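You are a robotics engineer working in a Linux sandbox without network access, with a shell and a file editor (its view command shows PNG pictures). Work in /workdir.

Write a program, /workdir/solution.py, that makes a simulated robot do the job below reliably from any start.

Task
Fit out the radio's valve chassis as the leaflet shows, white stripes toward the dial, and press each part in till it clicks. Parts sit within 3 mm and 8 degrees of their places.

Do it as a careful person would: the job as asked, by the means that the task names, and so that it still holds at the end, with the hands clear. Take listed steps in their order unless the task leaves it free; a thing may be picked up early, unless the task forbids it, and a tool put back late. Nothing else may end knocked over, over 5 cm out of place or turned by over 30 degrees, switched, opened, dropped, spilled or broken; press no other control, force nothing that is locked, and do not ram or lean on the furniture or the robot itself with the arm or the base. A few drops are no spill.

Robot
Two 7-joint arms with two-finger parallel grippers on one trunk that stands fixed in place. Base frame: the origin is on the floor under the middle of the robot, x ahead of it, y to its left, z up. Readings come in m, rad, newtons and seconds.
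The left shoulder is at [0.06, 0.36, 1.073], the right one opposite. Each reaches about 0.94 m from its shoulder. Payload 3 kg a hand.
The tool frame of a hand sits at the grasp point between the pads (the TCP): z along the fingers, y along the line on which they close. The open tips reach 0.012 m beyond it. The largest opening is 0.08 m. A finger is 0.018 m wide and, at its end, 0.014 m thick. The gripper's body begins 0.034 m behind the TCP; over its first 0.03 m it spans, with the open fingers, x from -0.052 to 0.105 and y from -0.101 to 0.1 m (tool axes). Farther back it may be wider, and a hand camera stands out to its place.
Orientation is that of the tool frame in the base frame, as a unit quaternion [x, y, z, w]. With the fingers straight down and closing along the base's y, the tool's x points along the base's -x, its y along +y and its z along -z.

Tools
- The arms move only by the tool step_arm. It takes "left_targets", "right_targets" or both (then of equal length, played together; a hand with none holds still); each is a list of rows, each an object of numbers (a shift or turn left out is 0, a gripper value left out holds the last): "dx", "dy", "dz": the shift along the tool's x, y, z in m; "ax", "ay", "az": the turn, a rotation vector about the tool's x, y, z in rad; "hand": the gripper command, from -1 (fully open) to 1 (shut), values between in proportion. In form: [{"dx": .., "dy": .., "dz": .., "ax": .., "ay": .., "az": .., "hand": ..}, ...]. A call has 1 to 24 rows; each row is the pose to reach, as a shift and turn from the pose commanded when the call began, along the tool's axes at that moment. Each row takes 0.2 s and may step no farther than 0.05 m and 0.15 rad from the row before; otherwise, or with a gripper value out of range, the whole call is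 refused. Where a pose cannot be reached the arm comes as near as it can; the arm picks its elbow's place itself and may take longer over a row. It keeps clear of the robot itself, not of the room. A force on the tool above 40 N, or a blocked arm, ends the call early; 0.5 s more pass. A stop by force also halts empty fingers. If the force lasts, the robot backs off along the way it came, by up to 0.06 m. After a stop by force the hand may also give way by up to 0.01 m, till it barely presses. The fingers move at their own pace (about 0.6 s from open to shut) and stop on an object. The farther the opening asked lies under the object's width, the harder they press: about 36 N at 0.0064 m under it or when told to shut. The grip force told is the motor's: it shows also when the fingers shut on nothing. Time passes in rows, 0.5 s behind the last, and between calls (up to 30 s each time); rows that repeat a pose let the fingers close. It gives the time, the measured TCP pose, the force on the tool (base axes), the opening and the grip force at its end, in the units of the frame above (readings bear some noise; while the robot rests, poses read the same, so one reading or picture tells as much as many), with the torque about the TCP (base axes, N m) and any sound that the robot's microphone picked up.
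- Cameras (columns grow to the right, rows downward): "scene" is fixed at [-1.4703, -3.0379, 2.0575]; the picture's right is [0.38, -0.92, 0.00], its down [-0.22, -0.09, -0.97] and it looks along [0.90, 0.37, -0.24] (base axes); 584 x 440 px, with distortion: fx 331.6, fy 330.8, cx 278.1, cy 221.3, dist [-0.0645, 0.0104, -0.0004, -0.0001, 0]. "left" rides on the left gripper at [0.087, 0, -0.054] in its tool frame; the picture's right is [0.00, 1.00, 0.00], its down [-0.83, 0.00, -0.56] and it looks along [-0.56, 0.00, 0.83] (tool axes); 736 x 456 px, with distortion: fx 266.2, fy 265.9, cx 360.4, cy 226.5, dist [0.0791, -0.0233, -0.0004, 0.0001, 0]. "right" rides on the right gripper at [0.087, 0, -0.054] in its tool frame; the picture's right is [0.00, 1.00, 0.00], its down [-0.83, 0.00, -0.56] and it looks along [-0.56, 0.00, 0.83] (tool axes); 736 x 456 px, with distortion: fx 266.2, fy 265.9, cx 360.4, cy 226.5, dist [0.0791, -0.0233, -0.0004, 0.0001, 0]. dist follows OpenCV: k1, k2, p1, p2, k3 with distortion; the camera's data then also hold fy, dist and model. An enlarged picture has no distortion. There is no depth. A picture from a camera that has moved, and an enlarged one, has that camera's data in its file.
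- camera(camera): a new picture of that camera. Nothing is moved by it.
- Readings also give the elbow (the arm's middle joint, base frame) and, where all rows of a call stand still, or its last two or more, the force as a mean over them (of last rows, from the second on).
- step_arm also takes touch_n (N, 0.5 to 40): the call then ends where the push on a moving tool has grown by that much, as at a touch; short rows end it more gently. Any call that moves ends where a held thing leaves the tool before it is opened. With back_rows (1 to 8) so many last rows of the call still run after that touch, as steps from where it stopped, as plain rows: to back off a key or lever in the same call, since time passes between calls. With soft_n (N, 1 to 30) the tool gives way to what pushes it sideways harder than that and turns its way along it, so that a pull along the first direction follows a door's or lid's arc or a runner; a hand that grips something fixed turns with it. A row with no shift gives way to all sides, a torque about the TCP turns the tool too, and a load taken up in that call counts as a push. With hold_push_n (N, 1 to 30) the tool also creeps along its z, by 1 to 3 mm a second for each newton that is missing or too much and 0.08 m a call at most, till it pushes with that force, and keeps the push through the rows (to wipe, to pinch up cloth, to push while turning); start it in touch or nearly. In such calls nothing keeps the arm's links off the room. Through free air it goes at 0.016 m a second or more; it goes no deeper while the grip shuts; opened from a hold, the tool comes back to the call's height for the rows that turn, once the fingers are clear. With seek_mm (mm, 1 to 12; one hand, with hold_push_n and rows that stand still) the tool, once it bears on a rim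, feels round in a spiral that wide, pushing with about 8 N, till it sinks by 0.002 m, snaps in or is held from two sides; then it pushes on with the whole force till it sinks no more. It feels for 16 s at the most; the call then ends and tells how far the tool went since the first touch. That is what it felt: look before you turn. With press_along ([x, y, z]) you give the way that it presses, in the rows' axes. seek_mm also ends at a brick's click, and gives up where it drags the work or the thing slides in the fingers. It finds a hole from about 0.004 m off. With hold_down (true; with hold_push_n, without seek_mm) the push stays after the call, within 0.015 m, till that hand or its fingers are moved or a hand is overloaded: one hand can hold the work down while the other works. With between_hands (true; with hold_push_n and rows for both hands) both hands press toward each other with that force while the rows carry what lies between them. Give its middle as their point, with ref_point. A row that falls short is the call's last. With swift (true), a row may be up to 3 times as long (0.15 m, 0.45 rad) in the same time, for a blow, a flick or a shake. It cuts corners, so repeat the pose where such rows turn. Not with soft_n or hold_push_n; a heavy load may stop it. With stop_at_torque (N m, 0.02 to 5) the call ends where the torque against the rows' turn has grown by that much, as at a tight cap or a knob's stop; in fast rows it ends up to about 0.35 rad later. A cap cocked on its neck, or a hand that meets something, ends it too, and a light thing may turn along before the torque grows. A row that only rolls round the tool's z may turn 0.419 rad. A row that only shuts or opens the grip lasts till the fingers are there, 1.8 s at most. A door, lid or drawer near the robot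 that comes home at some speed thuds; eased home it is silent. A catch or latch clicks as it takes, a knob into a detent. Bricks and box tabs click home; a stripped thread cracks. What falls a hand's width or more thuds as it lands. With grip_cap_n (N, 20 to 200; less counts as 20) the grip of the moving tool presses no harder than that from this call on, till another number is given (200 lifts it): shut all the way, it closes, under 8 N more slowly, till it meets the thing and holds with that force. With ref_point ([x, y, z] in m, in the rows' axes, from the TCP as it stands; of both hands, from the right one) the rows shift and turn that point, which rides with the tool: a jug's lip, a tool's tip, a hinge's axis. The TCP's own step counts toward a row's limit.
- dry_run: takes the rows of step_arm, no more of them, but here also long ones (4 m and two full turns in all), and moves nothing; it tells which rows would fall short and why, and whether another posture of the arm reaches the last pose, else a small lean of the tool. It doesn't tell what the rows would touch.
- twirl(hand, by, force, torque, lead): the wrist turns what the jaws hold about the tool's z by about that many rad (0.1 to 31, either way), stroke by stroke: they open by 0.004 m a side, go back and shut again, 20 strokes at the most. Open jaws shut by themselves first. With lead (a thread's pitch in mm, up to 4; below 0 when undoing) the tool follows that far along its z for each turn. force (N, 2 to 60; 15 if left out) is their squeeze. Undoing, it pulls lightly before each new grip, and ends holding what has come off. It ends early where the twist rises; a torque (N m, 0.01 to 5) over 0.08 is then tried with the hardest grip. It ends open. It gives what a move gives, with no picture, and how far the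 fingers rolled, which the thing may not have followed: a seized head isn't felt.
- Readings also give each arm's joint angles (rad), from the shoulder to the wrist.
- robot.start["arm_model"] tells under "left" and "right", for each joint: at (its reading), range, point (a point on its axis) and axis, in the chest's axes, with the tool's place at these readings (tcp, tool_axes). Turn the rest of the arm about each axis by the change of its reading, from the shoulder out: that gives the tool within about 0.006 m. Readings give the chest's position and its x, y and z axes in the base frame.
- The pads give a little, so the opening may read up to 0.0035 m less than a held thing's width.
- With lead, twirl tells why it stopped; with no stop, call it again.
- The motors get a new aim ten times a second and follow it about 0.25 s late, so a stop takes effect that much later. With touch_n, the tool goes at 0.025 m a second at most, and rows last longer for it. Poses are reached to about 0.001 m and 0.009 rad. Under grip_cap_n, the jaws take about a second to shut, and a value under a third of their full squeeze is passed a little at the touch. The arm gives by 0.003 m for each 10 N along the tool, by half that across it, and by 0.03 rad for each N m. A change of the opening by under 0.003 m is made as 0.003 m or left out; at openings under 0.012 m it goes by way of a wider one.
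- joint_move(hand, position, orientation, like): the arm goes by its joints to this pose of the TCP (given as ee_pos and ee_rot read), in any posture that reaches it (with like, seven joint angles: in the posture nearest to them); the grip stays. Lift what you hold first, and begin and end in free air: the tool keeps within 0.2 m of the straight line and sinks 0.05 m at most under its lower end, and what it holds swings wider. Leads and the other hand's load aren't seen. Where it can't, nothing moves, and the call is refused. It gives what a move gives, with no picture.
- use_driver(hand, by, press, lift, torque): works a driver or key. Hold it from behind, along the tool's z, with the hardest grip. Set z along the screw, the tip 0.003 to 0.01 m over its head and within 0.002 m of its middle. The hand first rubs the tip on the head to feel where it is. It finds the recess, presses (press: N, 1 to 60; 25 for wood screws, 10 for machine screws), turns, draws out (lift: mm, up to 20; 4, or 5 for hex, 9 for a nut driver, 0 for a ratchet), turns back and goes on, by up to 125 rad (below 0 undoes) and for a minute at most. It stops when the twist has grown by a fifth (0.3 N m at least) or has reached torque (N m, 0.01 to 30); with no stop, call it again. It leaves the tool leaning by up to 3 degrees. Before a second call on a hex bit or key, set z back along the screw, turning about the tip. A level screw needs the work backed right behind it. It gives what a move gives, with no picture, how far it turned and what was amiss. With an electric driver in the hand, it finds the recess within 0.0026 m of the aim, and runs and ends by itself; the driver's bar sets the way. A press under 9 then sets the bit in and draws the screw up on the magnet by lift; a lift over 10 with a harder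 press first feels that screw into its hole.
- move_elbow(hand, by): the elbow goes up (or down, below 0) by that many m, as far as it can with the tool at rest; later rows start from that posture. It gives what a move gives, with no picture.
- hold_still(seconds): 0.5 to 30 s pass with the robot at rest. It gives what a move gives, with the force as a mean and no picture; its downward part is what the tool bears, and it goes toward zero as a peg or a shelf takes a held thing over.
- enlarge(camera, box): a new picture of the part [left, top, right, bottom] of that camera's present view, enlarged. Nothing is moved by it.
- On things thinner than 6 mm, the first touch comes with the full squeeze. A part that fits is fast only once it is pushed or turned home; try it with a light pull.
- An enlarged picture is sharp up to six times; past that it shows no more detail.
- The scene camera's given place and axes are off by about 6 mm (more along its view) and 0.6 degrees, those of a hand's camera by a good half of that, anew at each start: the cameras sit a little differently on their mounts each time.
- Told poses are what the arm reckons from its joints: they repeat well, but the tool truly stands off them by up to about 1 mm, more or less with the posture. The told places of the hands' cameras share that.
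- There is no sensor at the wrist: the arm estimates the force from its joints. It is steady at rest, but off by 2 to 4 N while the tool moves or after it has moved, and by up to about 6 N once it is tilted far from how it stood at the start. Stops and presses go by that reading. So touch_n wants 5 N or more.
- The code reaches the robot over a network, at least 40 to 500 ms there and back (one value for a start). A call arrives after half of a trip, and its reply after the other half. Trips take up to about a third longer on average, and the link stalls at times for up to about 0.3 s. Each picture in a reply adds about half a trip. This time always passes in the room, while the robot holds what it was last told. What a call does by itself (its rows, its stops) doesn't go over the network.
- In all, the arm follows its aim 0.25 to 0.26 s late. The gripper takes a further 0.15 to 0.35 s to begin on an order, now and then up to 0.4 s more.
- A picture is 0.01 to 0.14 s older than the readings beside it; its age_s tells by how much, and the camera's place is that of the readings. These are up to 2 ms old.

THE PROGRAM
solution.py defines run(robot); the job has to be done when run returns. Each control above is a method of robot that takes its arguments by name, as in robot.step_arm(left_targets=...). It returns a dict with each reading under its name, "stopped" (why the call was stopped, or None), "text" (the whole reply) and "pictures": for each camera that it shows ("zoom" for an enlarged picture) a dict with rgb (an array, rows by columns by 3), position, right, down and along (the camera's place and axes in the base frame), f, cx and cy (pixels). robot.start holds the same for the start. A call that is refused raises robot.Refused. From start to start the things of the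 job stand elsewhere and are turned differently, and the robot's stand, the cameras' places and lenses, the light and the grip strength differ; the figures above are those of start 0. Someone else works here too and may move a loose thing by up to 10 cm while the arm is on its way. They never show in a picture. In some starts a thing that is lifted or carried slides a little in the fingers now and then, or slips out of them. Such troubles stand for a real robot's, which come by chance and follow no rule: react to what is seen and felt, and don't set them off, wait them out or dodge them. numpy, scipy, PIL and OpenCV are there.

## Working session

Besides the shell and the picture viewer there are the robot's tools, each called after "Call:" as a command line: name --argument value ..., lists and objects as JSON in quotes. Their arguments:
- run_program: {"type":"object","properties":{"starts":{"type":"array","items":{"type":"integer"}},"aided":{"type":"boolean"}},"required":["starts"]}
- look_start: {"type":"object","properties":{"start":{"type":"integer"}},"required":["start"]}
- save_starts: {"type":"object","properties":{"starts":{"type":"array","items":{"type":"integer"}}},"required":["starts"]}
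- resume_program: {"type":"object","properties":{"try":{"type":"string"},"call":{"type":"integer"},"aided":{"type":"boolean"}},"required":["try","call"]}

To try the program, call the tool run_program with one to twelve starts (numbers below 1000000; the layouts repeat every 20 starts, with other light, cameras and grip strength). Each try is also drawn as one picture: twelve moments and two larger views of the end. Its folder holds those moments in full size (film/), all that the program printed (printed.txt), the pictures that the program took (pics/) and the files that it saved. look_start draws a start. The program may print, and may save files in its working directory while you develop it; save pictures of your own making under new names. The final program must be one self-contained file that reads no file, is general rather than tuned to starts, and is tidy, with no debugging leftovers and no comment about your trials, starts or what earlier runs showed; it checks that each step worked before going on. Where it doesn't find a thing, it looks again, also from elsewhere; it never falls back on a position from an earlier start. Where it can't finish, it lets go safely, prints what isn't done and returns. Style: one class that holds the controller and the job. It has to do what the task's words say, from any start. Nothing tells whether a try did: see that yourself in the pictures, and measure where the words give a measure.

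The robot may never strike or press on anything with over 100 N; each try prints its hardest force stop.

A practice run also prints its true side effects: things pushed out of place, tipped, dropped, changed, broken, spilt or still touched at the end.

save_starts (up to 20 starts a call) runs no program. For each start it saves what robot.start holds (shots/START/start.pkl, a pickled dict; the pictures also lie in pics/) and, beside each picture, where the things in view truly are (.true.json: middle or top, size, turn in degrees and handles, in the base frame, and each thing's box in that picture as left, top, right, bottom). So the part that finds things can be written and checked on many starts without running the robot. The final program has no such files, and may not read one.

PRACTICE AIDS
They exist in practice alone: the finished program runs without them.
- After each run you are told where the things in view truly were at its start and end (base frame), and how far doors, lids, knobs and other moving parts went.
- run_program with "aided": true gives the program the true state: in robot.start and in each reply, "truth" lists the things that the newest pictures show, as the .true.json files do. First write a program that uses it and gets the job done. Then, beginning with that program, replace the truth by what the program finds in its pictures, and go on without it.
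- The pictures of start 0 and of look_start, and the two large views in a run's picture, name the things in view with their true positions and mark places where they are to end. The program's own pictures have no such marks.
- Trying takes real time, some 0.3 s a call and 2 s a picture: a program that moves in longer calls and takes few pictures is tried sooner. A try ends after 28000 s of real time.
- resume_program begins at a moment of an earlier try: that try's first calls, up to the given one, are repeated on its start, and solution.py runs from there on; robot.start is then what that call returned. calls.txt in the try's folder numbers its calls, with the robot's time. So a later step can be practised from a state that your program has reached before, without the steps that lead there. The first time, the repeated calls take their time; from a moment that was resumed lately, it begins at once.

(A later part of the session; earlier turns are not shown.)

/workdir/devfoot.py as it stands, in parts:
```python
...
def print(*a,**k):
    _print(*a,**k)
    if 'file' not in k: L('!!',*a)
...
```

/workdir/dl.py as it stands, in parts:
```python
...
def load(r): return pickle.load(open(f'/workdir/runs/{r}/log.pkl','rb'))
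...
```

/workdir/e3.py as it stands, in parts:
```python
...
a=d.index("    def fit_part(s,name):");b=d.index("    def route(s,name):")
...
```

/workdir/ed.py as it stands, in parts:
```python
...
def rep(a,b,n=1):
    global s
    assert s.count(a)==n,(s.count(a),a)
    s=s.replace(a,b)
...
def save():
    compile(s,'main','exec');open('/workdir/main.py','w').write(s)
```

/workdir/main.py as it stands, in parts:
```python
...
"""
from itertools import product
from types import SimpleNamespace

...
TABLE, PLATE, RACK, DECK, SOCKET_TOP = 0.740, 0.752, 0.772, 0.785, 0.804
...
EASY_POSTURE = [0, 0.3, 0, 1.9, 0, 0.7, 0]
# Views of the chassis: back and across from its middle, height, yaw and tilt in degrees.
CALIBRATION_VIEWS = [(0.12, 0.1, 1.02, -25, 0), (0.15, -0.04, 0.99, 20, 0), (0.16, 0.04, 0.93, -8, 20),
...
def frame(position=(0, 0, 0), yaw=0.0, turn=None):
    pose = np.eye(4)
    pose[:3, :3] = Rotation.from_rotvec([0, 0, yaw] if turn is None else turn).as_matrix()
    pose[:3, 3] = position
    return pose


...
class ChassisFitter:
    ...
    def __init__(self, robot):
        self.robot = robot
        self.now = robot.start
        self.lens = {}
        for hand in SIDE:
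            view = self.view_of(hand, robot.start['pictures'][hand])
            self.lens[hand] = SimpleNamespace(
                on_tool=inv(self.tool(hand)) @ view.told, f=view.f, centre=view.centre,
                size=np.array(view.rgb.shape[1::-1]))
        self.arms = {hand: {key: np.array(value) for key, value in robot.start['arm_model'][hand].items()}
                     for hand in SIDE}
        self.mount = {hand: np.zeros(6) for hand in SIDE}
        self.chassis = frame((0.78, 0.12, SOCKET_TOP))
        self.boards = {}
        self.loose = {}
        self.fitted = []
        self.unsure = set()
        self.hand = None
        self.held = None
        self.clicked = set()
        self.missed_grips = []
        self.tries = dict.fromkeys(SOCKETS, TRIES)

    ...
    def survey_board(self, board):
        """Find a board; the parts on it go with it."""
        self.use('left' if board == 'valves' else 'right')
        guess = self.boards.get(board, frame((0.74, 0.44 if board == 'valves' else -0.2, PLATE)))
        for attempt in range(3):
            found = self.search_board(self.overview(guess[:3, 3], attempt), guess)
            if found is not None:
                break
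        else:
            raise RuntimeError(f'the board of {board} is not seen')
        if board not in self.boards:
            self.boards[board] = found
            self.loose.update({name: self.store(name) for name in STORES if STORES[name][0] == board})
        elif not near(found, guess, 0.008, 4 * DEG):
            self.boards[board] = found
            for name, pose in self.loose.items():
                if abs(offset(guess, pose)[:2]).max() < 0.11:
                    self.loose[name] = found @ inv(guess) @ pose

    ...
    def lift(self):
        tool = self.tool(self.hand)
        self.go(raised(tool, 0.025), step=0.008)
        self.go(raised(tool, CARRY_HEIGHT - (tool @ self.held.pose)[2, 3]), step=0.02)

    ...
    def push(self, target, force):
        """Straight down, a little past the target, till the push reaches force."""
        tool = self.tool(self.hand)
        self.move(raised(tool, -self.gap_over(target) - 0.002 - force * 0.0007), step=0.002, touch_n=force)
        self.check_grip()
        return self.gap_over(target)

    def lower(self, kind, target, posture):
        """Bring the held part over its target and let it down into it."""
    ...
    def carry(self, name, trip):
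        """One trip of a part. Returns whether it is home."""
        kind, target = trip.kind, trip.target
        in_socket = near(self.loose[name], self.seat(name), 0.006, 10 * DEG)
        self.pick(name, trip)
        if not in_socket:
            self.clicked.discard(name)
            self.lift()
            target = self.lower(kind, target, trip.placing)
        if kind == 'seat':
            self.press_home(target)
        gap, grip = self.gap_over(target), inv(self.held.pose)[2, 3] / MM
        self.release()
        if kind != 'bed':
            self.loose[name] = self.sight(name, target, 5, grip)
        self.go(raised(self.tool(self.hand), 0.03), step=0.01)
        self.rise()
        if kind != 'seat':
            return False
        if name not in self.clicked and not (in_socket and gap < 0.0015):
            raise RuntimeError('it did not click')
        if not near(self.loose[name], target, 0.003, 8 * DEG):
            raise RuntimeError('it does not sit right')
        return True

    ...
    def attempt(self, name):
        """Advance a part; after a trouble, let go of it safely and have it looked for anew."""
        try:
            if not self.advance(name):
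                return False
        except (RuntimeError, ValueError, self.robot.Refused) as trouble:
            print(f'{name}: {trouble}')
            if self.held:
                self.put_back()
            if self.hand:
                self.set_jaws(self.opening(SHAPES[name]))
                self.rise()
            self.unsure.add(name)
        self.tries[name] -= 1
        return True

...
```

Call:
run_program --starts '[3,5,7,8,9,10,11,12,13,14,15,16]' --aided true

```text
start 3: the program ran to its end; ended at 5 s after 3 calls; force stops 0; side effects: none; picture: runs/030_start3/film.png
truly, at the start (base frame, m): valve chassis middle [0.792, 0.111, 0.79], turned -95.0 degrees; gold radio valve middle [0.702, 0.379, 0.805], turned -123.0 degrees; red radio valve middle [0.72, 0.51, 0.8], turned -78.0 degrees; grey radio valve middle [0.711, 0.444, 0.808], turned -88.0 degrees; tall clear radio valve middle [0.792, 0.5, 0.818], turned -68.0 degrees; round clear radio valve middle [0.783, 0.434, 0.806], turned -113.0 degrees; green coil middle [0.654, -0.278, 0.797], turned -68.0 degrees; orange coil middle [0.661, -0.146, 0.797], turned -113.0 degrees; blue capacitor middle [0.734, -0.15, 0.806], turned -78.0 degrees; white fuse plug middle [0.657, -0.212, 0.78], turned -93.0 degrees; screening can middle [0.806, -0.18, 0.798], turned -93.0 degrees; screening can middle [0.802, -0.26, 0.798], turned -93.0 degrees; coil board middle [0.73, -0.216, 0.756], turned -93.0 degrees; valve board middle [0.783, 0.434, 0.756], turned -98.0 degrees
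truly, at the end (base frame, m): valve chassis middle [0.792, 0.111, 0.79], turned -95.0 degrees; gold radio valve middle [0.702, 0.379, 0.805], turned -123.0 degrees; red radio valve middle [0.72, 0.51, 0.8], turned -78.0 degrees; grey radio valve middle [0.711, 0.444, 0.808], turned -88.0 degrees; tall clear radio valve middle [0.792, 0.5, 0.818], turned -68.0 degrees; round clear radio valve middle [0.783, 0.434, 0.806], turned -113.0 degrees; green coil middle [0.654, -0.278, 0.797], turned -68.0 degrees; orange coil middle [0.661, -0.146, 0.797], turned -113.0 degrees; blue capacitor middle [0.734, -0.15, 0.806], turned -78.0 degrees; screening can middle [0.806, -0.18, 0.798], turned -93.0 degrees; screening can middle [0.802, -0.26, 0.798], turned -93.0 degrees; radio leaflet middle [1.074, 0.121, 0.873], turned -76.0 degrees; valve board middle [0.783, 0.434, 0.756], turned -98.0 degrees

start 5: the program ran to its end; ended at 4 s after 3 calls; force stops 0; side effects: none; picture: runs/030_start5/film.png
truly, at the start (base frame, m): valve chassis middle [0.778, 0.126, 0.79], turned -93.0 degrees; gold radio valve middle [0.698, 0.37, 0.805], turned -115.0 degrees; red radio valve middle [0.699, 0.502, 0.8], turned -70.0 degrees; grey radio valve middle [0.699, 0.436, 0.808], turned -80.0 degrees; tall clear radio valve middle [0.772, 0.501, 0.818], turned -60.0 degrees; round clear radio valve middle [0.772, 0.435, 0.806], turned -105.0 degrees; green coil middle [0.667, -0.262, 0.797], turned -66.0 degrees; orange coil middle [0.669, -0.13, 0.797], turned -111.0 degrees; blue capacitor middle [0.742, -0.131, 0.806], turned -76.0 degrees; white fuse plug middle [0.668, -0.196, 0.78], turned -91.0 degrees; screening can middle [0.815, -0.158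, 0.798], turned -91.0 degrees; screening can middle [0.814, -0.238, 0.798], turned -91.0 degrees; coil board middle [0.741, -0.197, 0.756], turned -91.0 degrees
truly, at the end (base frame, m): valve chassis middle [0.778, 0.126, 0.79], turned -93.0 degrees; gold radio valve middle [0.698, 0.37, 0.805], turned -115.0 degrees; red radio valve middle [0.699, 0.502, 0.8], turned -70.0 degrees; grey radio valve middle [0.699, 0.436, 0.808], turned -80.0 degrees; tall clear radio valve middle [0.772, 0.501, 0.818], turned -60.0 degrees; round clear radio valve middle [0.772, 0.435, 0.806], turned -105.0 degrees; green coil middle [0.667, -0.262, 0.797], turned -66.0 degrees; orange coil middle [0.669, -0.13, 0.797], turned -111.0 degrees; blue capacitor middle [0.742, -0.131, 0.806], turned -76.0 degrees; white fuse plug middle [0.668, -0.196, 0.78], turned -91.0 degrees; screening can middle [0.815, -0.158, 0.798], turned -91.0 degrees; screening can middle [0.814, -0.238, 0.798], turned -91.0 degrees; valve board middle [0.772, 0.435, 0.756], turned -90.0 degrees; radio leaflet middle [1.106, 0.104, 0.873], turned -88.0 degrees; coil board middle [0.741, -0.197, 0.756], turned -91.0 degrees

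start 7: the program ran to its end; ended at 5 s after 3 calls; force stops 0; side effects: none; picture: runs/030_start7/film.png
truly, at the start (base frame, m): valve chassis middle [0.77, 0.11, 0.79], turned -90.0 degrees; gold radio valve middle [0.667, 0.381, 0.805], turned -121.0 degrees; red radio valve middle [0.681, 0.512, 0.8], turned -76.0 degrees; grey radio valve middle [0.674, 0.446, 0.808], turned -86.0 degrees; tall clear radio valve middle [0.753, 0.504, 0.818], turned -66.0 degrees; round clear radio valve middle [0.746, 0.438, 0.806], turned -111.0 degrees; green coil middle [0.677, -0.286, 0.797], turned -63.0 degrees; orange coil middle [0.672, -0.154, 0.797], turned -108.0 degrees; blue capacitor middle [0.745, -0.151, 0.806], turned -73.0 degrees; white fuse plug middle [0.674, -0.22, 0.78], turned -88.0 degrees; screening can middle [0.82, -0.175, 0.798], turned -88.0 degrees; screening can middle [0.823, -0.255, 0.798], turned -88.0 degrees; valve board middle [0.746, 0.438, 0.756], turned -96.0 degrees
truly, at the end (base frame, m): valve chassis middle [0.77, 0.11, 0.79], turned -90.0 degrees; gold radio valve middle [0.667, 0.381, 0.805], turned -121.0 degrees; red radio valve middle [0.681, 0.512, 0.8], turned -76.0 degrees; grey radio valve middle [0.674, 0.446, 0.808], turned -86.0 degrees; tall clear radio valve middle [0.753, 0.504, 0.818], turned -66.0 degrees; round clear radio valve middle [0.746, 0.438, 0.806], turned -111.0 degrees; green coil middle [0.677, -0.286, 0.797], turned -63.0 degrees; orange coil middle [0.672, -0.154, 0.797], turned -108.0 degrees; blue capacitor middle [0.745, -0.151, 0.806], turned -73.0 degrees; white fuse plug middle [0.674, -0.22, 0.78], turned -88.0 degrees; screening can middle [0.82, -0.175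, 0.798], turned -88.0 degrees; screening can middle [0.823, -0.255, 0.798], turned -88.0 degrees; valve board middle [0.746, 0.438, 0.756], turned -96.0 degrees; radio leaflet middle [1.1, 0.094, 0.873], turned -110.0 degrees

start 8: the program ran to its end; ended at 6 s after 4 calls; force stops 0; side effects: none; picture: runs/030_start8/film.png
truly, at the start (base frame, m): valve chassis middle [0.763, 0.122, 0.79], turned -93.0 degrees; gold radio valve middle [0.645, 0.385, 0.805], turned -110.0 degrees; red radio valve middle [0.634, 0.517, 0.8], turned -65.0 degrees; grey radio valve middle [0.639, 0.451, 0.808], turned -75.0 degrees; tall clear radio valve middle [0.706, 0.523, 0.818], turned -55.0 degrees; round clear radio valve middle [0.712, 0.457, 0.806], turned -100.0 degrees; green coil middle [0.671, -0.284, 0.797], turned -64.0 degrees; orange coil middle [0.668, -0.152, 0.797], turned -109.0 degrees; blue capacitor middle [0.741, -0.151, 0.806], turned -74.0 degrees; white fuse plug middle [0.67, -0.218, 0.78], turned -89.0 degrees; screening can middle [0.816, -0.175, 0.798], turned -89.0 degrees; screening can middle [0.817, -0.255, 0.798], turned -89.0 degrees; coil board middle [0.743, -0.217, 0.756], turned -89.0 degrees; valve board middle [0.712, 0.457, 0.756], turned -85.0 degrees
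truly, at the end (base frame, m): valve chassis middle [0.763, 0.122, 0.79], turned -93.0 degrees; gold radio valve middle [0.645, 0.385, 0.805], turned -110.0 degrees; red radio valve middle [0.634, 0.517, 0.8], turned -65.0 degrees; grey radio valve middle [0.639, 0.451, 0.808], turned -75.0 degrees; tall clear radio valve middle [0.706, 0.523, 0.818], turned -55.0 degrees; round clear radio valve middle [0.712, 0.457, 0.806], turned -100.0 degrees; green coil middle [0.671, -0.284, 0.797], turned -64.0 degrees; orange coil middle [0.668, -0.152, 0.797], turned -109.0 degrees; blue capacitor middle [0.741, -0.151, 0.806], turned -74.0 degrees; white fuse plug middle [0.67, -0.218, 0.78], turned -89.0 degrees; screening can middle [0.816, -0.175, 0.798], turned -89.0 degrees; screening can middle [0.817, -0.255, 0.798], turned -89.0 degrees; radio leaflet middle [1.085, 0.216, 0.873], turned -75.0 degrees; valve board middle [0.712, 0.457, 0.756], turned -85.0 degrees

start 9: the program ran to its end; ended at 5 s after 4 calls; force stops 0; side effects: none; picture: runs/030_start9/film.png
truly, at the start (base frame, m): valve chassis middle [0.79, 0.11, 0.79], turned -94.0 degrees; gold radio valve middle [0.635, 0.384, 0.805], turned -114.0 degrees; red radio valve middle [0.633, 0.516, 0.8], turned -69.0 degrees; grey radio valve middle [0.634, 0.45, 0.808], turned -79.0 degrees; tall clear radio valve middle [0.706, 0.517, 0.818], turned -59.0 degrees; round clear radio valve middle [0.707, 0.451, 0.806], turned -104.0 degrees; green coil middle [0.675, -0.266, 0.797], turned -65.0 degrees; orange coil middle [0.675, -0.134, 0.797], turned -110.0 degrees; blue capacitor middle [0.748, -0.134, 0.806], turned -75.0 degrees; white fuse plug middle [0.675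, -0.2, 0.78], turned -90.0 degrees; screening can middle [0.822, -0.16, 0.798], turned -90.0 degrees; screening can middle [0.822, -0.24, 0.798], turned -90.0 degrees; coil board middle [0.748, -0.2, 0.756], turned -90.0 degrees; valve board middle [0.707, 0.451, 0.756], turned -89.0 degrees
truly, at the end (base frame, m): valve chassis middle [0.79, 0.11, 0.79], turned -94.0 degrees; gold radio valve middle [0.635, 0.384, 0.805], turned -114.0 degrees; red radio valve middle [0.633, 0.516, 0.8], turned -69.0 degrees; grey radio valve middle [0.634, 0.45, 0.808], turned -79.0 degrees; tall clear radio valve middle [0.706, 0.517, 0.818], turned -59.0 degrees; round clear radio valve middle [0.707, 0.451, 0.806], turned -104.0 degrees; green coil middle [0.675, -0.266, 0.797], turned -65.0 degrees; orange coil middle [0.675, -0.134, 0.797], turned -110.0 degrees; blue capacitor middle [0.748, -0.134, 0.806], turned -75.0 degrees; white fuse plug middle [0.675, -0.2, 0.78], turned -90.0 degrees; screening can middle [0.822, -0.16, 0.798], turned -90.0 degrees; screening can middle [0.822, -0.24, 0.798], turned -90.0 degrees; valve board middle [0.707, 0.451, 0.756], turned -89.0 degrees; radio leaflet middle [1.083, 0.016, 0.873], turned -97.0 degrees; coil board middle [0.748, -0.2, 0.756], turned -90.0 degrees

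start 10: the program ran to its end; ended at 5 s after 3 calls; force stops 0; side effects: none; picture: runs/030_start10/film.png
truly, at the start (base frame, m): valve chassis middle [0.791, 0.121, 0.79], turned -92.0 degrees; gold radio valve middle [0.631, 0.372, 0.805], turned -110.0 degrees; red radio valve middle [0.619, 0.503, 0.8], turned -65.0 degrees; grey radio valve middle [0.625, 0.437, 0.808], turned -75.0 degrees; tall clear radio valve middle [0.692, 0.51, 0.818], turned -55.0 degrees; round clear radio valve middle [0.698, 0.444, 0.806], turned -100.0 degrees; green coil middle [0.667, -0.273, 0.797], turned -67.0 degrees; orange coil middle [0.673, -0.141, 0.797], turned -112.0 degrees; blue capacitor middle [0.746, -0.144, 0.806], turned -77.0 degrees; white fuse plug middle [0.67, -0.207, 0.78], turned -92.0 degrees; screening can middle [0.819, -0.173, 0.798], turned -92.0 degrees; screening can middle [0.815, -0.253, 0.798], turned -92.0 degrees; coil board middle [0.743, -0.21, 0.756], turned -92.0 degrees; valve board middle [0.698, 0.444, 0.756], turned -85.0 degrees
truly, at the end (base frame, m): valve chassis middle [0.791, 0.121, 0.79], turned -92.0 degrees; gold radio valve middle [0.631, 0.372, 0.805], turned -110.0 degrees; red radio valve middle [0.619, 0.503, 0.8], turned -65.0 degrees; grey radio valve middle [0.625, 0.437, 0.808], turned -75.0 degrees; tall clear radio valve middle [0.692, 0.51, 0.818], turned -55.0 degrees; round clear radio valve middle [0.698, 0.444, 0.806], turned -100.0 degrees; green coil middle [0.667, -0.273, 0.797], turned -67.0 degrees; orange coil middle [0.673, -0.141, 0.797], turned -112.0 degrees; blue capacitor middle [0.746, -0.144, 0.806], turned -77.0 degrees; white fuse plug middle [0.67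, -0.207, 0.78], turned -92.0 degrees; screening can middle [0.819, -0.173, 0.798], turned -92.0 degrees; screening can middle [0.815, -0.253, 0.798], turned -92.0 degrees; valve board middle [0.698, 0.444, 0.756], turned -85.0 degrees; radio leaflet middle [1.079, 0.004, 0.873], turned -96.0 degrees

start 11: the program ran to its end; ended at 5 s after 3 calls; force stops 0; side effects: none; picture: runs/030_start11/film.png
truly, at the start (base frame, m): valve chassis middle [0.782, 0.129, 0.79], turned -86.0 degrees; gold radio valve middle [0.72, 0.38, 0.805], turned -103.0 degrees; red radio valve middle [0.693, 0.509, 0.8], turned -58.0 degrees; grey radio valve middle [0.706, 0.444, 0.808], turned -68.0 degrees; tall clear radio valve middle [0.765, 0.524, 0.818], turned -48.0 degrees; round clear radio valve middle [0.778, 0.459, 0.806], turned -93.0 degrees; green coil middle [0.687, -0.285, 0.797], turned -61.0 degrees; orange coil middle [0.678, -0.153, 0.797], turned -106.0 degrees; blue capacitor middle [0.751, -0.148, 0.806], turned -71.0 degrees; white fuse plug middle [0.683, -0.219, 0.78], turned -86.0 degrees; screening can middle [0.826, -0.168, 0.798], turned -86.0 degrees; screening can middle [0.832, -0.248, 0.798], turned -86.0 degrees; coil board middle [0.755, -0.214, 0.756], turned -86.0 degrees; valve board middle [0.778, 0.459, 0.756], turned -78.0 degrees
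truly, at the end (base frame, m): valve chassis middle [0.782, 0.129, 0.79], turned -86.0 degrees; gold radio valve middle [0.72, 0.38, 0.805], turned -103.0 degrees; red radio valve middle [0.693, 0.509, 0.8], turned -58.0 degrees; grey radio valve middle [0.706, 0.444, 0.808], turned -68.0 degrees; tall clear radio valve middle [0.765, 0.524, 0.818], turned -48.0 degrees; round clear radio valve middle [0.778, 0.459, 0.806], turned -93.0 degrees; green coil middle [0.687, -0.285, 0.797], turned -61.0 degrees; orange coil middle [0.678, -0.153, 0.797], turned -106.0 degrees; blue capacitor middle [0.751, -0.148, 0.806], turned -71.0 degrees; white fuse plug middle [0.683, -0.219, 0.78], turned -86.0 degrees; screening can middle [0.826, -0.168, 0.798], turned -86.0 degrees; screening can middle [0.832, -0.248, 0.798], turned -86.0 degrees; radio leaflet middle [1.079, 0.219, 0.873], turned -78.0 degrees; valve board middle [0.778, 0.459, 0.756], turned -78.0 degrees

start 12: the program ran to its end; ended at 8 s after 3 calls; force stops 0; side effects: none; picture: runs/030_start12/film.png
truly, at the start (base frame, m): valve chassis middle [0.788, 0.129, 0.79], turned -84.0 degrees; gold radio valve middle [0.714, 0.374, 0.805], turned -115.0 degrees; red radio valve middle [0.714, 0.506, 0.8], turned -70.0 degrees; grey radio valve middle [0.714, 0.44, 0.808], turned -80.0 degrees; tall clear radio valve middle [0.787, 0.506, 0.818], turned -60.0 degrees; round clear radio valve middle [0.787, 0.44, 0.806], turned -105.0 degrees; green coil middle [0.689, -0.283, 0.797], turned -64.0 degrees; orange coil middle [0.686, -0.151, 0.797], turned -109.0 degrees; blue capacitor middle [0.759, -0.15, 0.806], turned -74.0 degrees; white fuse plug middle [0.688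, -0.217, 0.78], turned -89.0 degrees; screening can middle [0.834, -0.174, 0.798], turned -89.0 degrees; screening can middle [0.835, -0.254, 0.798], turned -89.0 degrees; coil board middle [0.761, -0.216, 0.756], turned -89.0 degrees
truly, at the end (base frame, m): valve chassis middle [0.788, 0.129, 0.79], turned -84.0 degrees; gold radio valve middle [0.714, 0.374, 0.805], turned -115.0 degrees; red radio valve middle [0.714, 0.506, 0.8], turned -70.0 degrees; grey radio valve middle [0.714, 0.44, 0.808], turned -80.0 degrees; tall clear radio valve middle [0.787, 0.506, 0.818], turned -60.0 degrees; round clear radio valve middle [0.787, 0.44, 0.806], turned -105.0 degrees; green coil middle [0.689, -0.283, 0.797], turned -64.0 degrees; orange coil middle [0.686, -0.151, 0.797], turned -109.0 degrees; blue capacitor middle [0.759, -0.15, 0.806], turned -74.0 degrees; white fuse plug middle [0.688, -0.217, 0.78], turned -89.0 degrees; screening can middle [0.834, -0.174, 0.798], turned -89.0 degrees; screening can middle [0.835, -0.254, 0.798], turned -89.0 degrees; valve board middle [0.787, 0.44, 0.756], turned -90.0 degrees; radio leaflet middle [1.071, 0.044, 0.873], turned -94.0 degrees

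start 13: the program ran to its end; ended at 6 s after 4 calls; force stops 0; side effects: none; picture: runs/030_start13/film.png
truly, at the start (base frame, m): valve chassis middle [0.78, 0.132, 0.79], turned -88.0 degrees; gold radio valve middle [0.666, 0.38, 0.805], turned -115.0 degrees; red radio valve middle [0.665, 0.512, 0.8], turned -70.0 degrees; grey radio valve middle [0.665, 0.446, 0.808], turned -80.0 degrees; tall clear radio valve middle [0.738, 0.512, 0.818], turned -60.0 degrees; round clear radio valve middle [0.738, 0.446, 0.806], turned -105.0 degrees; green coil middle [0.675, -0.266, 0.797], turned -65.0 degrees; orange coil middle [0.675, -0.134, 0.797], turned -110.0 degrees; blue capacitor middle [0.748, -0.134, 0.806], turned -75.0 degrees; white fuse plug middle [0.675, -0.2, 0.78], turned -90.0 degrees; screening can middle [0.822, -0.16, 0.798], turned -90.0 degrees; screening can middle [0.822, -0.24, 0.798], turned -90.0 degrees; coil board middle [0.748, -0.2, 0.756], turned -90.0 degrees; valve board middle [0.738, 0.446, 0.756], turned -90.0 degrees
truly, at the end (base frame, m): valve chassis middle [0.78, 0.132, 0.79], turned -88.0 degrees; gold radio valve middle [0.666, 0.38, 0.805], turned -115.0 degrees; red radio valve middle [0.665, 0.512, 0.8], turned -70.0 degrees; grey radio valve middle [0.665, 0.446, 0.808], turned -80.0 degrees; tall clear radio valve middle [0.738, 0.512, 0.818], turned -60.0 degrees; round clear radio valve middle [0.738, 0.446, 0.806], turned -105.0 degrees; green coil middle [0.675, -0.266, 0.797], turned -65.0 degrees; orange coil middle [0.675, -0.134, 0.797], turned -110.0 degrees; blue capacitor middle [0.748, -0.134, 0.806], turned -75.0 degrees; white fuse plug middle [0.675, -0.2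, 0.78], turned -90.0 degrees; screening can middle [0.822, -0.16, 0.798], turned -90.0 degrees; screening can middle [0.822, -0.24, 0.798], turned -90.0 degrees; radio leaflet middle [1.079, 0.141, 0.873], turned -90.0 degrees; valve board middle [0.738, 0.446, 0.756], turned -90.0 degrees; coil board middle [0.748, -0.2, 0.756], turned -90.0 degrees

start 14: the program ran to its end; ended at 4 s after 3 calls; force stops 0; side effects: none; picture: runs/030_start14/film.png
truly, at the start (base frame, m): valve chassis middle [0.793, 0.116, 0.79], turned -88.0 degrees; gold radio valve middle [0.714, 0.383, 0.805], turned -105.0 degrees; red radio valve middle [0.692, 0.513, 0.8], turned -60.0 degrees; grey radio valve middle [0.703, 0.448, 0.808], turned -70.0 degrees; tall clear radio valve middle [0.764, 0.525, 0.818], turned -50.0 degrees; round clear radio valve middle [0.775, 0.46, 0.806], turned -95.0 degrees; green coil middle [0.696, -0.287, 0.797], turned -56.0 degrees; orange coil middle [0.676, -0.156, 0.797], turned -101.0 degrees; blue capacitor middle [0.748, -0.145, 0.806], turned -66.0 degrees; white fuse plug middle [0.686, -0.221, 0.78], turned -81.0 degrees; screening can middle [0.825, -0.159, 0.798], turned -81.0 degrees; screening can middle [0.837, -0.238, 0.798], turned -81.0 degrees; coil board middle [0.758, -0.21, 0.756], turned -81.0 degrees; valve board middle [0.775, 0.46, 0.756], turned -80.0 degrees
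truly, at the end (base frame, m): valve chassis middle [0.793, 0.116, 0.79], turned -88.0 degrees; gold radio valve middle [0.714, 0.383, 0.805], turned -105.0 degrees; red radio valve middle [0.692, 0.513, 0.8], turned -60.0 degrees; grey radio valve middle [0.703, 0.448, 0.808], turned -70.0 degrees; tall clear radio valve middle [0.764, 0.525, 0.818], turned -50.0 degrees; round clear radio valve middle [0.775, 0.46, 0.806], turned -95.0 degrees; green coil middle [0.696, -0.287, 0.797], turned -56.0 degrees; orange coil middle [0.676, -0.156, 0.797], turned -101.0 degrees; blue capacitor middle [0.748, -0.145, 0.806], turned -66.0 degrees; white fuse plug middle [0.686, -0.221, 0.78], turned -81.0 degrees; screening can middle [0.825, -0.159, 0.798], turned -81.0 degrees; screening can middle [0.837, -0.238, 0.798], turned -81.0 degrees; radio leaflet middle [1.091, 0.082, 0.873], turned -101.0 degrees; valve board middle [0.775, 0.46, 0.756], turned -80.0 degrees

start 15: the program ran to its end; ended at 4 s after 3 calls; force stops 0; side effects: none; picture: runs/030_start15/film.png
truly, at the start (base frame, m): valve chassis middle [0.761, 0.132, 0.79], turned -87.0 degrees; gold radio valve middle [0.7, 0.386, 0.805], turned -102.0 degrees; red radio valve middle [0.671, 0.514, 0.8], turned -57.0 degrees; grey radio valve middle [0.685, 0.45, 0.808], turned -67.0 degrees; tall clear radio valve middle [0.742, 0.531, 0.818], turned -47.0 degrees; round clear radio valve middle [0.757, 0.466, 0.806], turned -92.0 degrees; green coil middle [0.687, -0.282, 0.797], turned -66.0 degrees; orange coil middle [0.69, -0.15, 0.797], turned -111.0 degrees; blue capacitor middle [0.763, -0.152, 0.806], turned -76.0 degrees; white fuse plug middle [0.689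, -0.216, 0.78], turned -91.0 degrees; screening can middle [0.837, -0.18, 0.798], turned -91.0 degrees; screening can middle [0.835, -0.26, 0.798], turned -91.0 degrees; coil board middle [0.762, -0.218, 0.756], turned -91.0 degrees; valve board middle [0.757, 0.466, 0.756], turned -77.0 degrees
truly, at the end (base frame, m): valve chassis middle [0.761, 0.132, 0.79], turned -87.0 degrees; gold radio valve middle [0.7, 0.386, 0.805], turned -102.0 degrees; red radio valve middle [0.671, 0.514, 0.8], turned -57.0 degrees; grey radio valve middle [0.685, 0.45, 0.808], turned -67.0 degrees; tall clear radio valve middle [0.742, 0.531, 0.818], turned -47.0 degrees; round clear radio valve middle [0.757, 0.466, 0.806], turned -92.0 degrees; green coil middle [0.687, -0.282, 0.797], turned -66.0 degrees; orange coil middle [0.69, -0.15, 0.797], turned -111.0 degrees; blue capacitor middle [0.763, -0.152, 0.806], turned -76.0 degrees; white fuse plug middle [0.689, -0.216, 0.78], turned -91.0 degrees; screening can middle [0.837, -0.18, 0.798], turned -91.0 degrees; screening can middle [0.835, -0.26, 0.798], turned -91.0 degrees; radio leaflet middle [1.055, 0.035, 0.873], turned -99.0 degrees; valve board middle [0.757, 0.466, 0.756], turned -77.0 degrees

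start 16: the program ran to its end; ended at 5 s after 3 calls; force stops 0; side effects: none; picture: runs/030_start16/film.png
truly, at the start (base frame, m): valve chassis middle [0.778, 0.104, 0.79], turned -93.0 degrees; gold radio valve middle [0.651, 0.378, 0.805], turned -101.0 degrees; red radio valve middle [0.619, 0.507, 0.8], turned -56.0 degrees; grey radio valve middle [0.635, 0.442, 0.808], turned -66.0 degrees; tall clear radio valve middle [0.69, 0.524, 0.818], turned -46.0 degrees; round clear radio valve middle [0.706, 0.46, 0.806], turned -91.0 degrees; green coil middle [0.685, -0.271, 0.797], turned -70.0 degrees; orange coil middle [0.696, -0.139, 0.797], turned -115.0 degrees; blue capacitor middle [0.769, -0.146, 0.806], turned -80.0 degrees; white fuse plug middle [0.691, -0.205, 0.78], turned -95.0 degrees; screening can middle [0.841, -0.178, 0.798], turned -95.0 degrees; screening can middle [0.834, -0.257, 0.798], turned -95.0 degrees; coil board middle [0.764, -0.211, 0.756], turned -95.0 degrees; valve board middle [0.706, 0.46, 0.756], turned -76.0 degrees
truly, at the end (base frame, m): valve chassis middle [0.778, 0.104, 0.79], turned -93.0 degrees; gold radio valve middle [0.651, 0.378, 0.805], turned -101.0 degrees; red radio valve middle [0.619, 0.507, 0.8], turned -56.0 degrees; grey radio valve middle [0.635, 0.442, 0.808], turned -66.0 degrees; tall clear radio valve middle [0.69, 0.524, 0.818], turned -46.0 degrees; round clear radio valve middle [0.706, 0.46, 0.806], turned -91.0 degrees; green coil middle [0.685, -0.271, 0.797], turned -70.0 degrees; orange coil middle [0.696, -0.139, 0.797], turned -115.0 degrees; blue capacitor middle [0.769, -0.146, 0.806], turned -80.0 degrees; white fuse plug middle [0.691,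 -0.205, 0.78], turned -95.0 degrees; screening can middle [0.841, -0.178, 0.798], turned -95.0 degrees; screening can middle [0.834, -0.257, 0.798], turned -95.0 degrees; valve board middle [0.706, 0.46, 0.756], turned -76.0 degrees; radio leaflet middle [1.088, 0.234, 0.873], turned -102.0 degrees
```

Call:
run_program --starts '[17,18,19]' --aided true

```text
start 17: the program ran to its end; ended at 5 s after 3 calls; force stops 0; side effects: none; picture: runs/031_start17/film.png
truly, at the start (base frame, m): valve chassis middle [0.765, 0.115, 0.79], turned -100.0 degrees; gold radio valve middle [0.68, 0.38, 0.805], turned -100.0 degrees; red radio valve middle [0.645, 0.507, 0.8], turned -55.0 degrees; grey radio valve middle [0.663, 0.444, 0.808], turned -65.0 degrees; tall clear radio valve middle [0.715, 0.527, 0.818], turned -45.0 degrees; round clear radio valve middle [0.733, 0.463, 0.806], turned -90.0 degrees; green coil middle [0.683, -0.27, 0.797], turned -67.0 degrees; orange coil middle [0.689, -0.138, 0.797], turned -112.0 degrees; blue capacitor middle [0.762, -0.141, 0.806], turned -77.0 degrees; white fuse plug middle [0.686, -0.204, 0.78], turned -92.0 degrees; screening can middle [0.834, -0.17, 0.798], turned -92.0 degrees; screening can middle [0.831, -0.25, 0.798], turned -92.0 degrees; coil board middle [0.759, -0.207, 0.756], turned -92.0 degrees; valve board middle [0.733, 0.463, 0.756], turned -75.0 degrees
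truly, at the end (base frame, m): valve chassis middle [0.765, 0.115, 0.79], turned -100.0 degrees; gold radio valve middle [0.68, 0.38, 0.805], turned -100.0 degrees; red radio valve middle [0.645, 0.507, 0.8], turned -55.0 degrees; grey radio valve middle [0.663, 0.444, 0.808], turned -65.0 degrees; tall clear radio valve middle [0.715, 0.527, 0.818], turned -45.0 degrees; round clear radio valve middle [0.733, 0.463, 0.806], turned -90.0 degrees; green coil middle [0.683, -0.27, 0.797], turned -67.0 degrees; orange coil middle [0.689, -0.138, 0.797], turned -112.0 degrees; blue capacitor middle [0.762, -0.141, 0.806], turned -77.0 degrees; white fuse plug middle [0.686, -0.204, 0.78], turned -92.0 degrees; screening can middle [0.834, -0.17, 0.798], turned -92.0 degrees; screening can middle [0.831, -0.25, 0.798], turned -92.0 degrees; radio leaflet middle [1.062, 0.146, 0.873], turned -87.0 degrees; valve board middle [0.733, 0.463, 0.756], turned -75.0 degrees; coil board middle [0.759, -0.207, 0.756], turned -92.0 degrees

start 18: the program ran to its end; ended at 9 s after 4 calls; force stops 0; side effects: none; picture: runs/031_start18/film.png
truly, at the start (base frame, m): valve chassis middle [0.8, 0.112, 0.79], turned -97.0 degrees; gold radio valve middle [0.719, 0.378, 0.805], turned -113.0 degrees; red radio valve middle [0.713, 0.51, 0.8], turned -68.0 degrees; grey radio valve middle [0.716, 0.444, 0.808], turned -78.0 degrees; tall clear radio valve middle [0.786, 0.513, 0.818], turned -58.0 degrees; round clear radio valve middle [0.789, 0.447, 0.806], turned -103.0 degrees; green coil middle [0.66, -0.264, 0.797], turned -67.0 degrees; orange coil middle [0.666, -0.132, 0.797], turned -112.0 degrees; blue capacitor middle [0.739, -0.135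, 0.806], turned -77.0 degrees; white fuse plug middle [0.663, -0.198, 0.78], turned -92.0 degrees; screening can middle [0.812, -0.164, 0.798], turned -92.0 degrees; screening can middle [0.808, -0.244, 0.798], turned -92.0 degrees; coil board middle [0.736, -0.201, 0.756], turned -92.0 degrees
truly, at the end (base frame, m): valve chassis middle [0.8, 0.112, 0.79], turned -97.0 degrees; gold radio valve middle [0.719, 0.378, 0.805], turned -113.0 degrees; red radio valve middle [0.713, 0.51, 0.8], turned -68.0 degrees; grey radio valve middle [0.716, 0.444, 0.808], turned -78.0 degrees; tall clear radio valve middle [0.786, 0.513, 0.818], turned -58.0 degrees; round clear radio valve middle [0.789, 0.447, 0.806], turned -103.0 degrees; blue capacitor middle [0.739, -0.135, 0.806], turned -77.0 degrees; screening can middle [0.812, -0.164, 0.798], turned -92.0 degrees; screening can middle [0.808, -0.244, 0.798], turned -92.0 degrees; valve board middle [0.789, 0.447, 0.756], turned -88.0 degrees; radio leaflet middle [1.086, 0.043, 0.873], turned -91.0 degrees; coil board middle [0.736, -0.201, 0.756], turned -92.0 degrees

start 19: the program ran to its end; ended at 7 s after 4 calls; force stops 0; side effects: none; picture: runs/031_start19/film.png
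truly, at the start (base frame, m): valve chassis middle [0.769, 0.121, 0.79], turned -89.0 degrees; gold radio valve middle [0.697, 0.373, 0.805], turned -105.0 degrees; red radio valve middle [0.673, 0.503, 0.8], turned -60.0 degrees; grey radio valve middle [0.685, 0.438, 0.808], turned -70.0 degrees; tall clear radio valve middle [0.745, 0.516, 0.818], turned -50.0 degrees; round clear radio valve middle [0.756, 0.451, 0.806], turned -95.0 degrees; green coil middle [0.68, -0.27, 0.797], turned -62.0 degrees; orange coil middle [0.674, -0.138, 0.797], turned -107.0 degrees; blue capacitor middle [0.747, -0.135, 0.806], turned -72.0 degrees; white fuse plug middle [0.677, -0.204, 0.78], turned -87.0 degrees; screening can middle [0.822, -0.158, 0.798], turned -87.0 degrees; screening can middle [0.826, -0.238, 0.798], turned -87.0 degrees; valve board middle [0.756, 0.451, 0.756], turned -80.0 degrees; coil board middle [0.75, -0.201, 0.756], turned -87.0 degrees
truly, at the end (base frame, m): valve chassis middle [0.769, 0.121, 0.79], turned -89.0 degrees; gold radio valve middle [0.697, 0.373, 0.805], turned -105.0 degrees; red radio valve middle [0.673, 0.503, 0.8], turned -60.0 degrees; grey radio valve middle [0.685, 0.438, 0.808], turned -70.0 degrees; tall clear radio valve middle [0.745, 0.516, 0.818], turned -50.0 degrees; round clear radio valve middle [0.756, 0.451, 0.806], turned -95.0 degrees; green coil middle [0.68, -0.27, 0.797], turned -62.0 degrees; orange coil middle [0.674, -0.138, 0.797], turned -107.0 degrees; blue capacitor middle [0.747, -0.135, 0.806], turned -72.0 degrees; white fuse plug middle [0.677, -0.204, 0.78], turned -87.0 degrees; screening can middle [0.822, -0.158, 0.798], turned -87.0 degrees; screening can middle [0.826, -0.238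, 0.798], turned -87.0 degrees; radio leaflet middle [1.059, 0.238, 0.873], turned -86.0 degrees; valve board middle [0.756, 0.451, 0.756], turned -80.0 degrees; coil board middle [0.75, -0.201, 0.756], turned -87.0 degrees
```

```bash
cd /workdir && cp main.py solution.py && cat > t26.py <<'EOF'
import cv2,glob,numpy as np
ref=cv2.imread('runs/030_start13/leaf.png');s=cv2.SIFT_create();k0,d0=s.detectAndCompute(cv2.cvtColor(ref,6),None);T=[]
for f in sorted(glob.glob('runs/03[01]_*/leaf.png'),key=lambda f:int(f.split('start')[1].split('/')[0])):
    im=cv2.imread(f);k,d=s.detectAndCompute(cv2.cvtColor(im,6),None)
    m=[a for a,b in cv2.BFMatcher().knnMatch(d,d0,2) if a.distance<.75*b.distance]
    H,inl=cv2.findHomography(np.float32([k[a.queryIdx].pt for a in m]),np.float32([k0[a.trainIdx].pt for a in m]),cv2.RANSAC,3)
    w=cv2.warpPerspective(im,H,ref.shape[1::-1]).astype(np.float32);w=np.clip(w/np.quantile(w[100:350,200:500].reshape(-1,3),.8,axis=0)*235,0,255).astype(np.uint8)
    T.append((f[9:-9],w));print(f,inl.sum())
cv2.imwrite('v/leaf_ref.png',T[8][1])
import pickle;pickle.dump(T,open('v/leaf.pkl','wb'))
EOF
python t26.py
```

```text
runs/030_start3/leaf.png 444
runs/030_start5/leaf.png 264
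runs/030_start7/leaf.png 444
runs/030_start8/leaf.png 275
runs/030_start9/leaf.png 431
runs/030_start10/leaf.png 244
runs/030_start11/leaf.png 234
runs/030_start12/leaf.png 422
runs/030_start13/leaf.png 1132
runs/030_start14/leaf.png 514
runs/030_start15/leaf.png 325
runs/030_start16/leaf.png 342
runs/031_start17/leaf.png 521
runs/031_start18/leaf.png 278
runs/031_start19/leaf.png 361
```

View /workdir/v/leaf_ref.png

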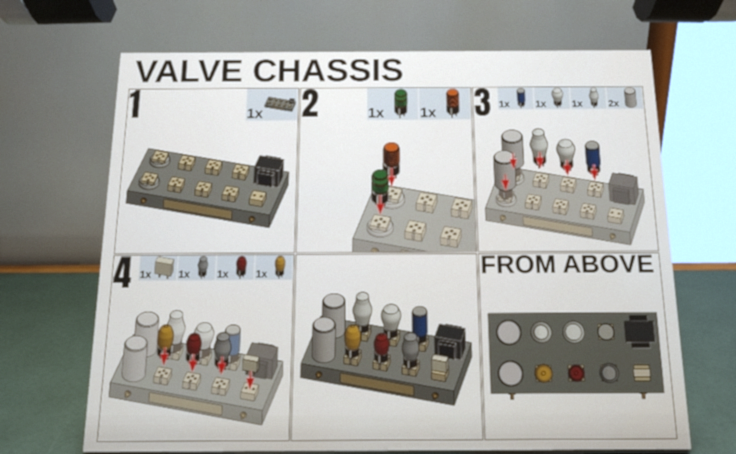

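```bash
cd /workdir && python - <<'EOF'
import pickle,cv2,numpy as np
T=pickle.load(open('v/leaf.pkl','rb'));o=[]
for n,w in T:
    t=np.hstack([w[130:250,350:430],w[285:405,295:480]]).copy();cv2.putText(t,n[4:] if n[0]!='s' else n,(0,10),0,.4,(0,0,255));o.append(t)
o.append(o[0]*0)
cv2.imwrite('v/leaves.png',cv2.resize(np.vstack([np.hstack(o[i:i+4]) for i in range(0,16,4)]),None,fx=1.3,fy=1.3,interpolation=cv2.INTER_CUBIC))
EOF
```

```text
(no output)
```

View /workdir/v/leaves.png

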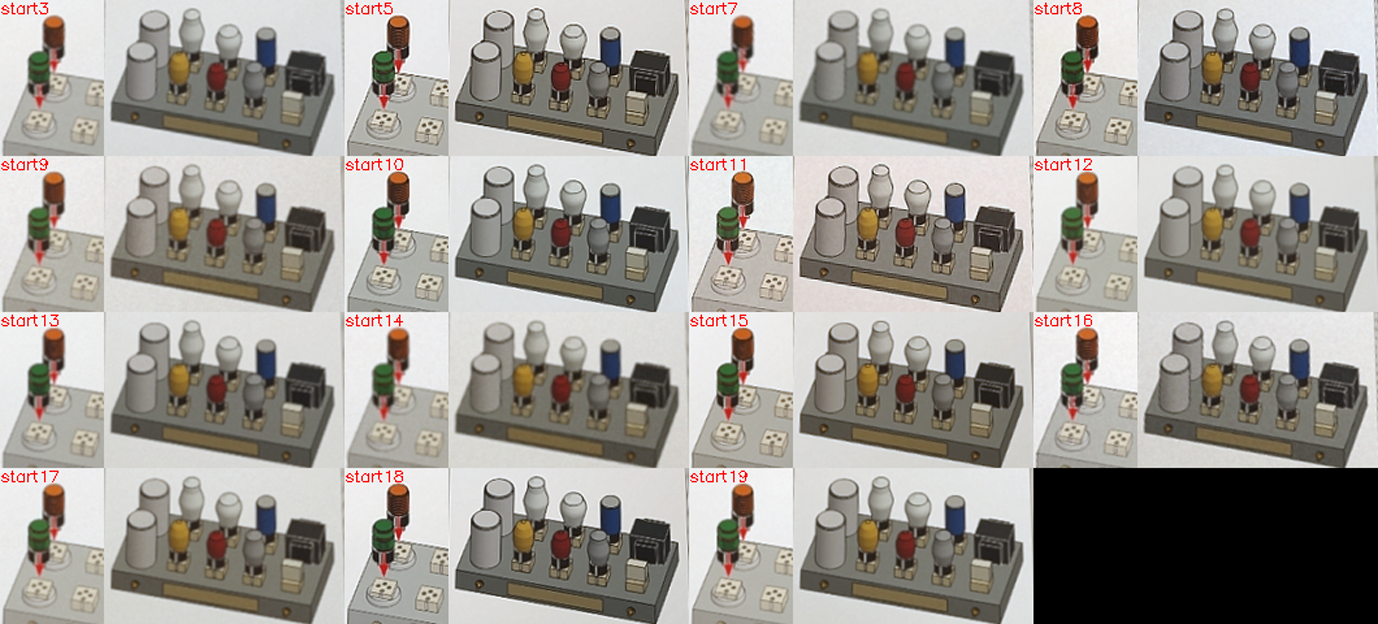

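```bash
cd /workdir && cat ed.py && python - <<'EOF'
from ed import *
rep("""from itertools import product
from types""","""from contextlib import suppress
from itertools import product
from types""")
rep("""# Views of the chassis: back and across""","""FIRST_LOOK = {'chassis': (0.78, 0.12), 'valves': (0.74, 0.44), 'coils': (0.74, -0.2)}  # where a search begins
# Views of the chassis: back and across""")
rep("frame((0.78, 0.12, SOCKET_TOP))","frame((*FIRST_LOOK['chassis'], SOCKET_TOP))")
rep("frame((0.74, 0.44 if board == 'valves' else -0.2, PLATE))","frame((*FIRST_LOOK[board], PLATE))")
rep("""        try:
            self.lift()
            self.lower(kind, source, self.held.posture)
        except (RuntimeError, ValueError):
            if self.held:
                self.push(source, 6)
        if self.held:
""","""        try:
            self.lift()
            self.lower(kind, source, self.held.posture)
        except self.troubles:
            if self.held:
                with suppress(RuntimeError):
                    self.push(source, 6)
        if self.held:
""")
rep("""        self.robot = robot
        self.now""","""        self.robot = robot
        self.troubles = (RuntimeError, ValueError, robot.Refused)
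        self.now""")
save()
EOF
sed -i 's/except (RuntimeError, ValueError, self.robot.Refused) as trouble/except self.troubles as trouble/' main.py; grep -n "troubles" main.py; awk 'length>120' main.py; python -m pyflakes main.py 2>&1 | head; python - <<'EOF'
import ast,re
s=open('/workdir/main.py').read();t=ast.parse(s)
names=[n.name for n in ast.walk(t) if isinstance(n,ast.FunctionDef)]+[x.id for n in t.body if isinstance(n,ast.Assign) for tg in n.targets for x in ast.walk(tg) if isinstance(x,ast.Name)]
print([n for n in names if len(re.findall(r'\b'+n+r'\b',s))<2])
EOF
grep -n "#" main.py | cut -c1-150
```

```text
s=open('/workdir/main.py').read()
def rep(a,b,n=1):
    global s
    assert s.count(a)==n,(s.count(a),a)
    s=s.replace(a,b)
def block(a,b,new):
    global s
    i=s.index(a);j=s.index(b,i);s=s[:i]+new+s[j:]
def save():
    compile(s,'main','exec');open('/workdir/main.py','w').write(s)
215:        self.troubles = (RuntimeError, ValueError, robot.Refused)
1203:        except self.troubles:
1247:        except self.troubles as trouble:
1278:            except self.troubles as trouble:
python3.13: No module named pyflakes
['run', '__init__']
27:# Heights above the floor.
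30:BED_X = 0.605  # the free strip between the table's edge and the chassis
32:# The leaflet: the parts in the order of its steps, with their sockets on the chassis.
40:# Each part's place on its board: board, x, y, turn in degrees.
50:# Shapes: (radius, height) along the side, rims that show as edges, pins, grip heights.
85:BODY, STRIPE, PINS, WHOLE = 1, 2, 4, 7  # features of an outline
86:# How far a guessed pose may be off, along (mm) and about (rad) the part's axes.
92:# Boxes round the gripper in the tool frame, and round one finger from its pad outward.
98:PARKING = {'left': (0.42, 0.44, 0), 'right': (0.36, -0.62, -40)}  # x, y, yaw in degrees
100:FIRST_LOOK = {'chassis': (0.78, 0.12), 'valves': (0.74, 0.44), 'coils': (0.74, -0.2)}  # where a search begins
101:# Views of the chassis: back and across from its middle, height, yaw and tilt in degrees.
106:ARM_LIMIT_Y, ARM_LIMIT_Z = 0.58, 0.82  # keep elbow and wrist off the wall and the table
108:TRIES = 10  # trips that may be spent on one part
237:    # ---- Moving
322:    # ---- Pictures
383:    # ---- Finding the chassis and the boards
396:        disc = (radius < 1.8) + 0.25 * (radius < 2.8)  # the brass rim counts less, as it may glint
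435:            if len(holes) > len(spots) / 2:  # a stray hole may be anything
520:    # ---- Finding parts
703:    # ---- The map of the table
810:        if shape is FUSE:  # it is white, so it has more blue in it than the wood and the table
867:    # ---- Planning a grip
973:                continue  # the camera would not see where the part goes
1040:    # ---- Handling a part
1065:        self.missed_grips.append(tool)  # struck off again once the part is held
1103:        if self.gap_over(target) < 0.08:  # the can is over its coil and hides it
```

```bash
cd /workdir && cp main.py solution.py && cp main.py main_v4.py && python -m py_compile solution.py && md5sum solution.py
```

```text
5ad155f06ed0297680ecc1563033ebac  solution.py
```

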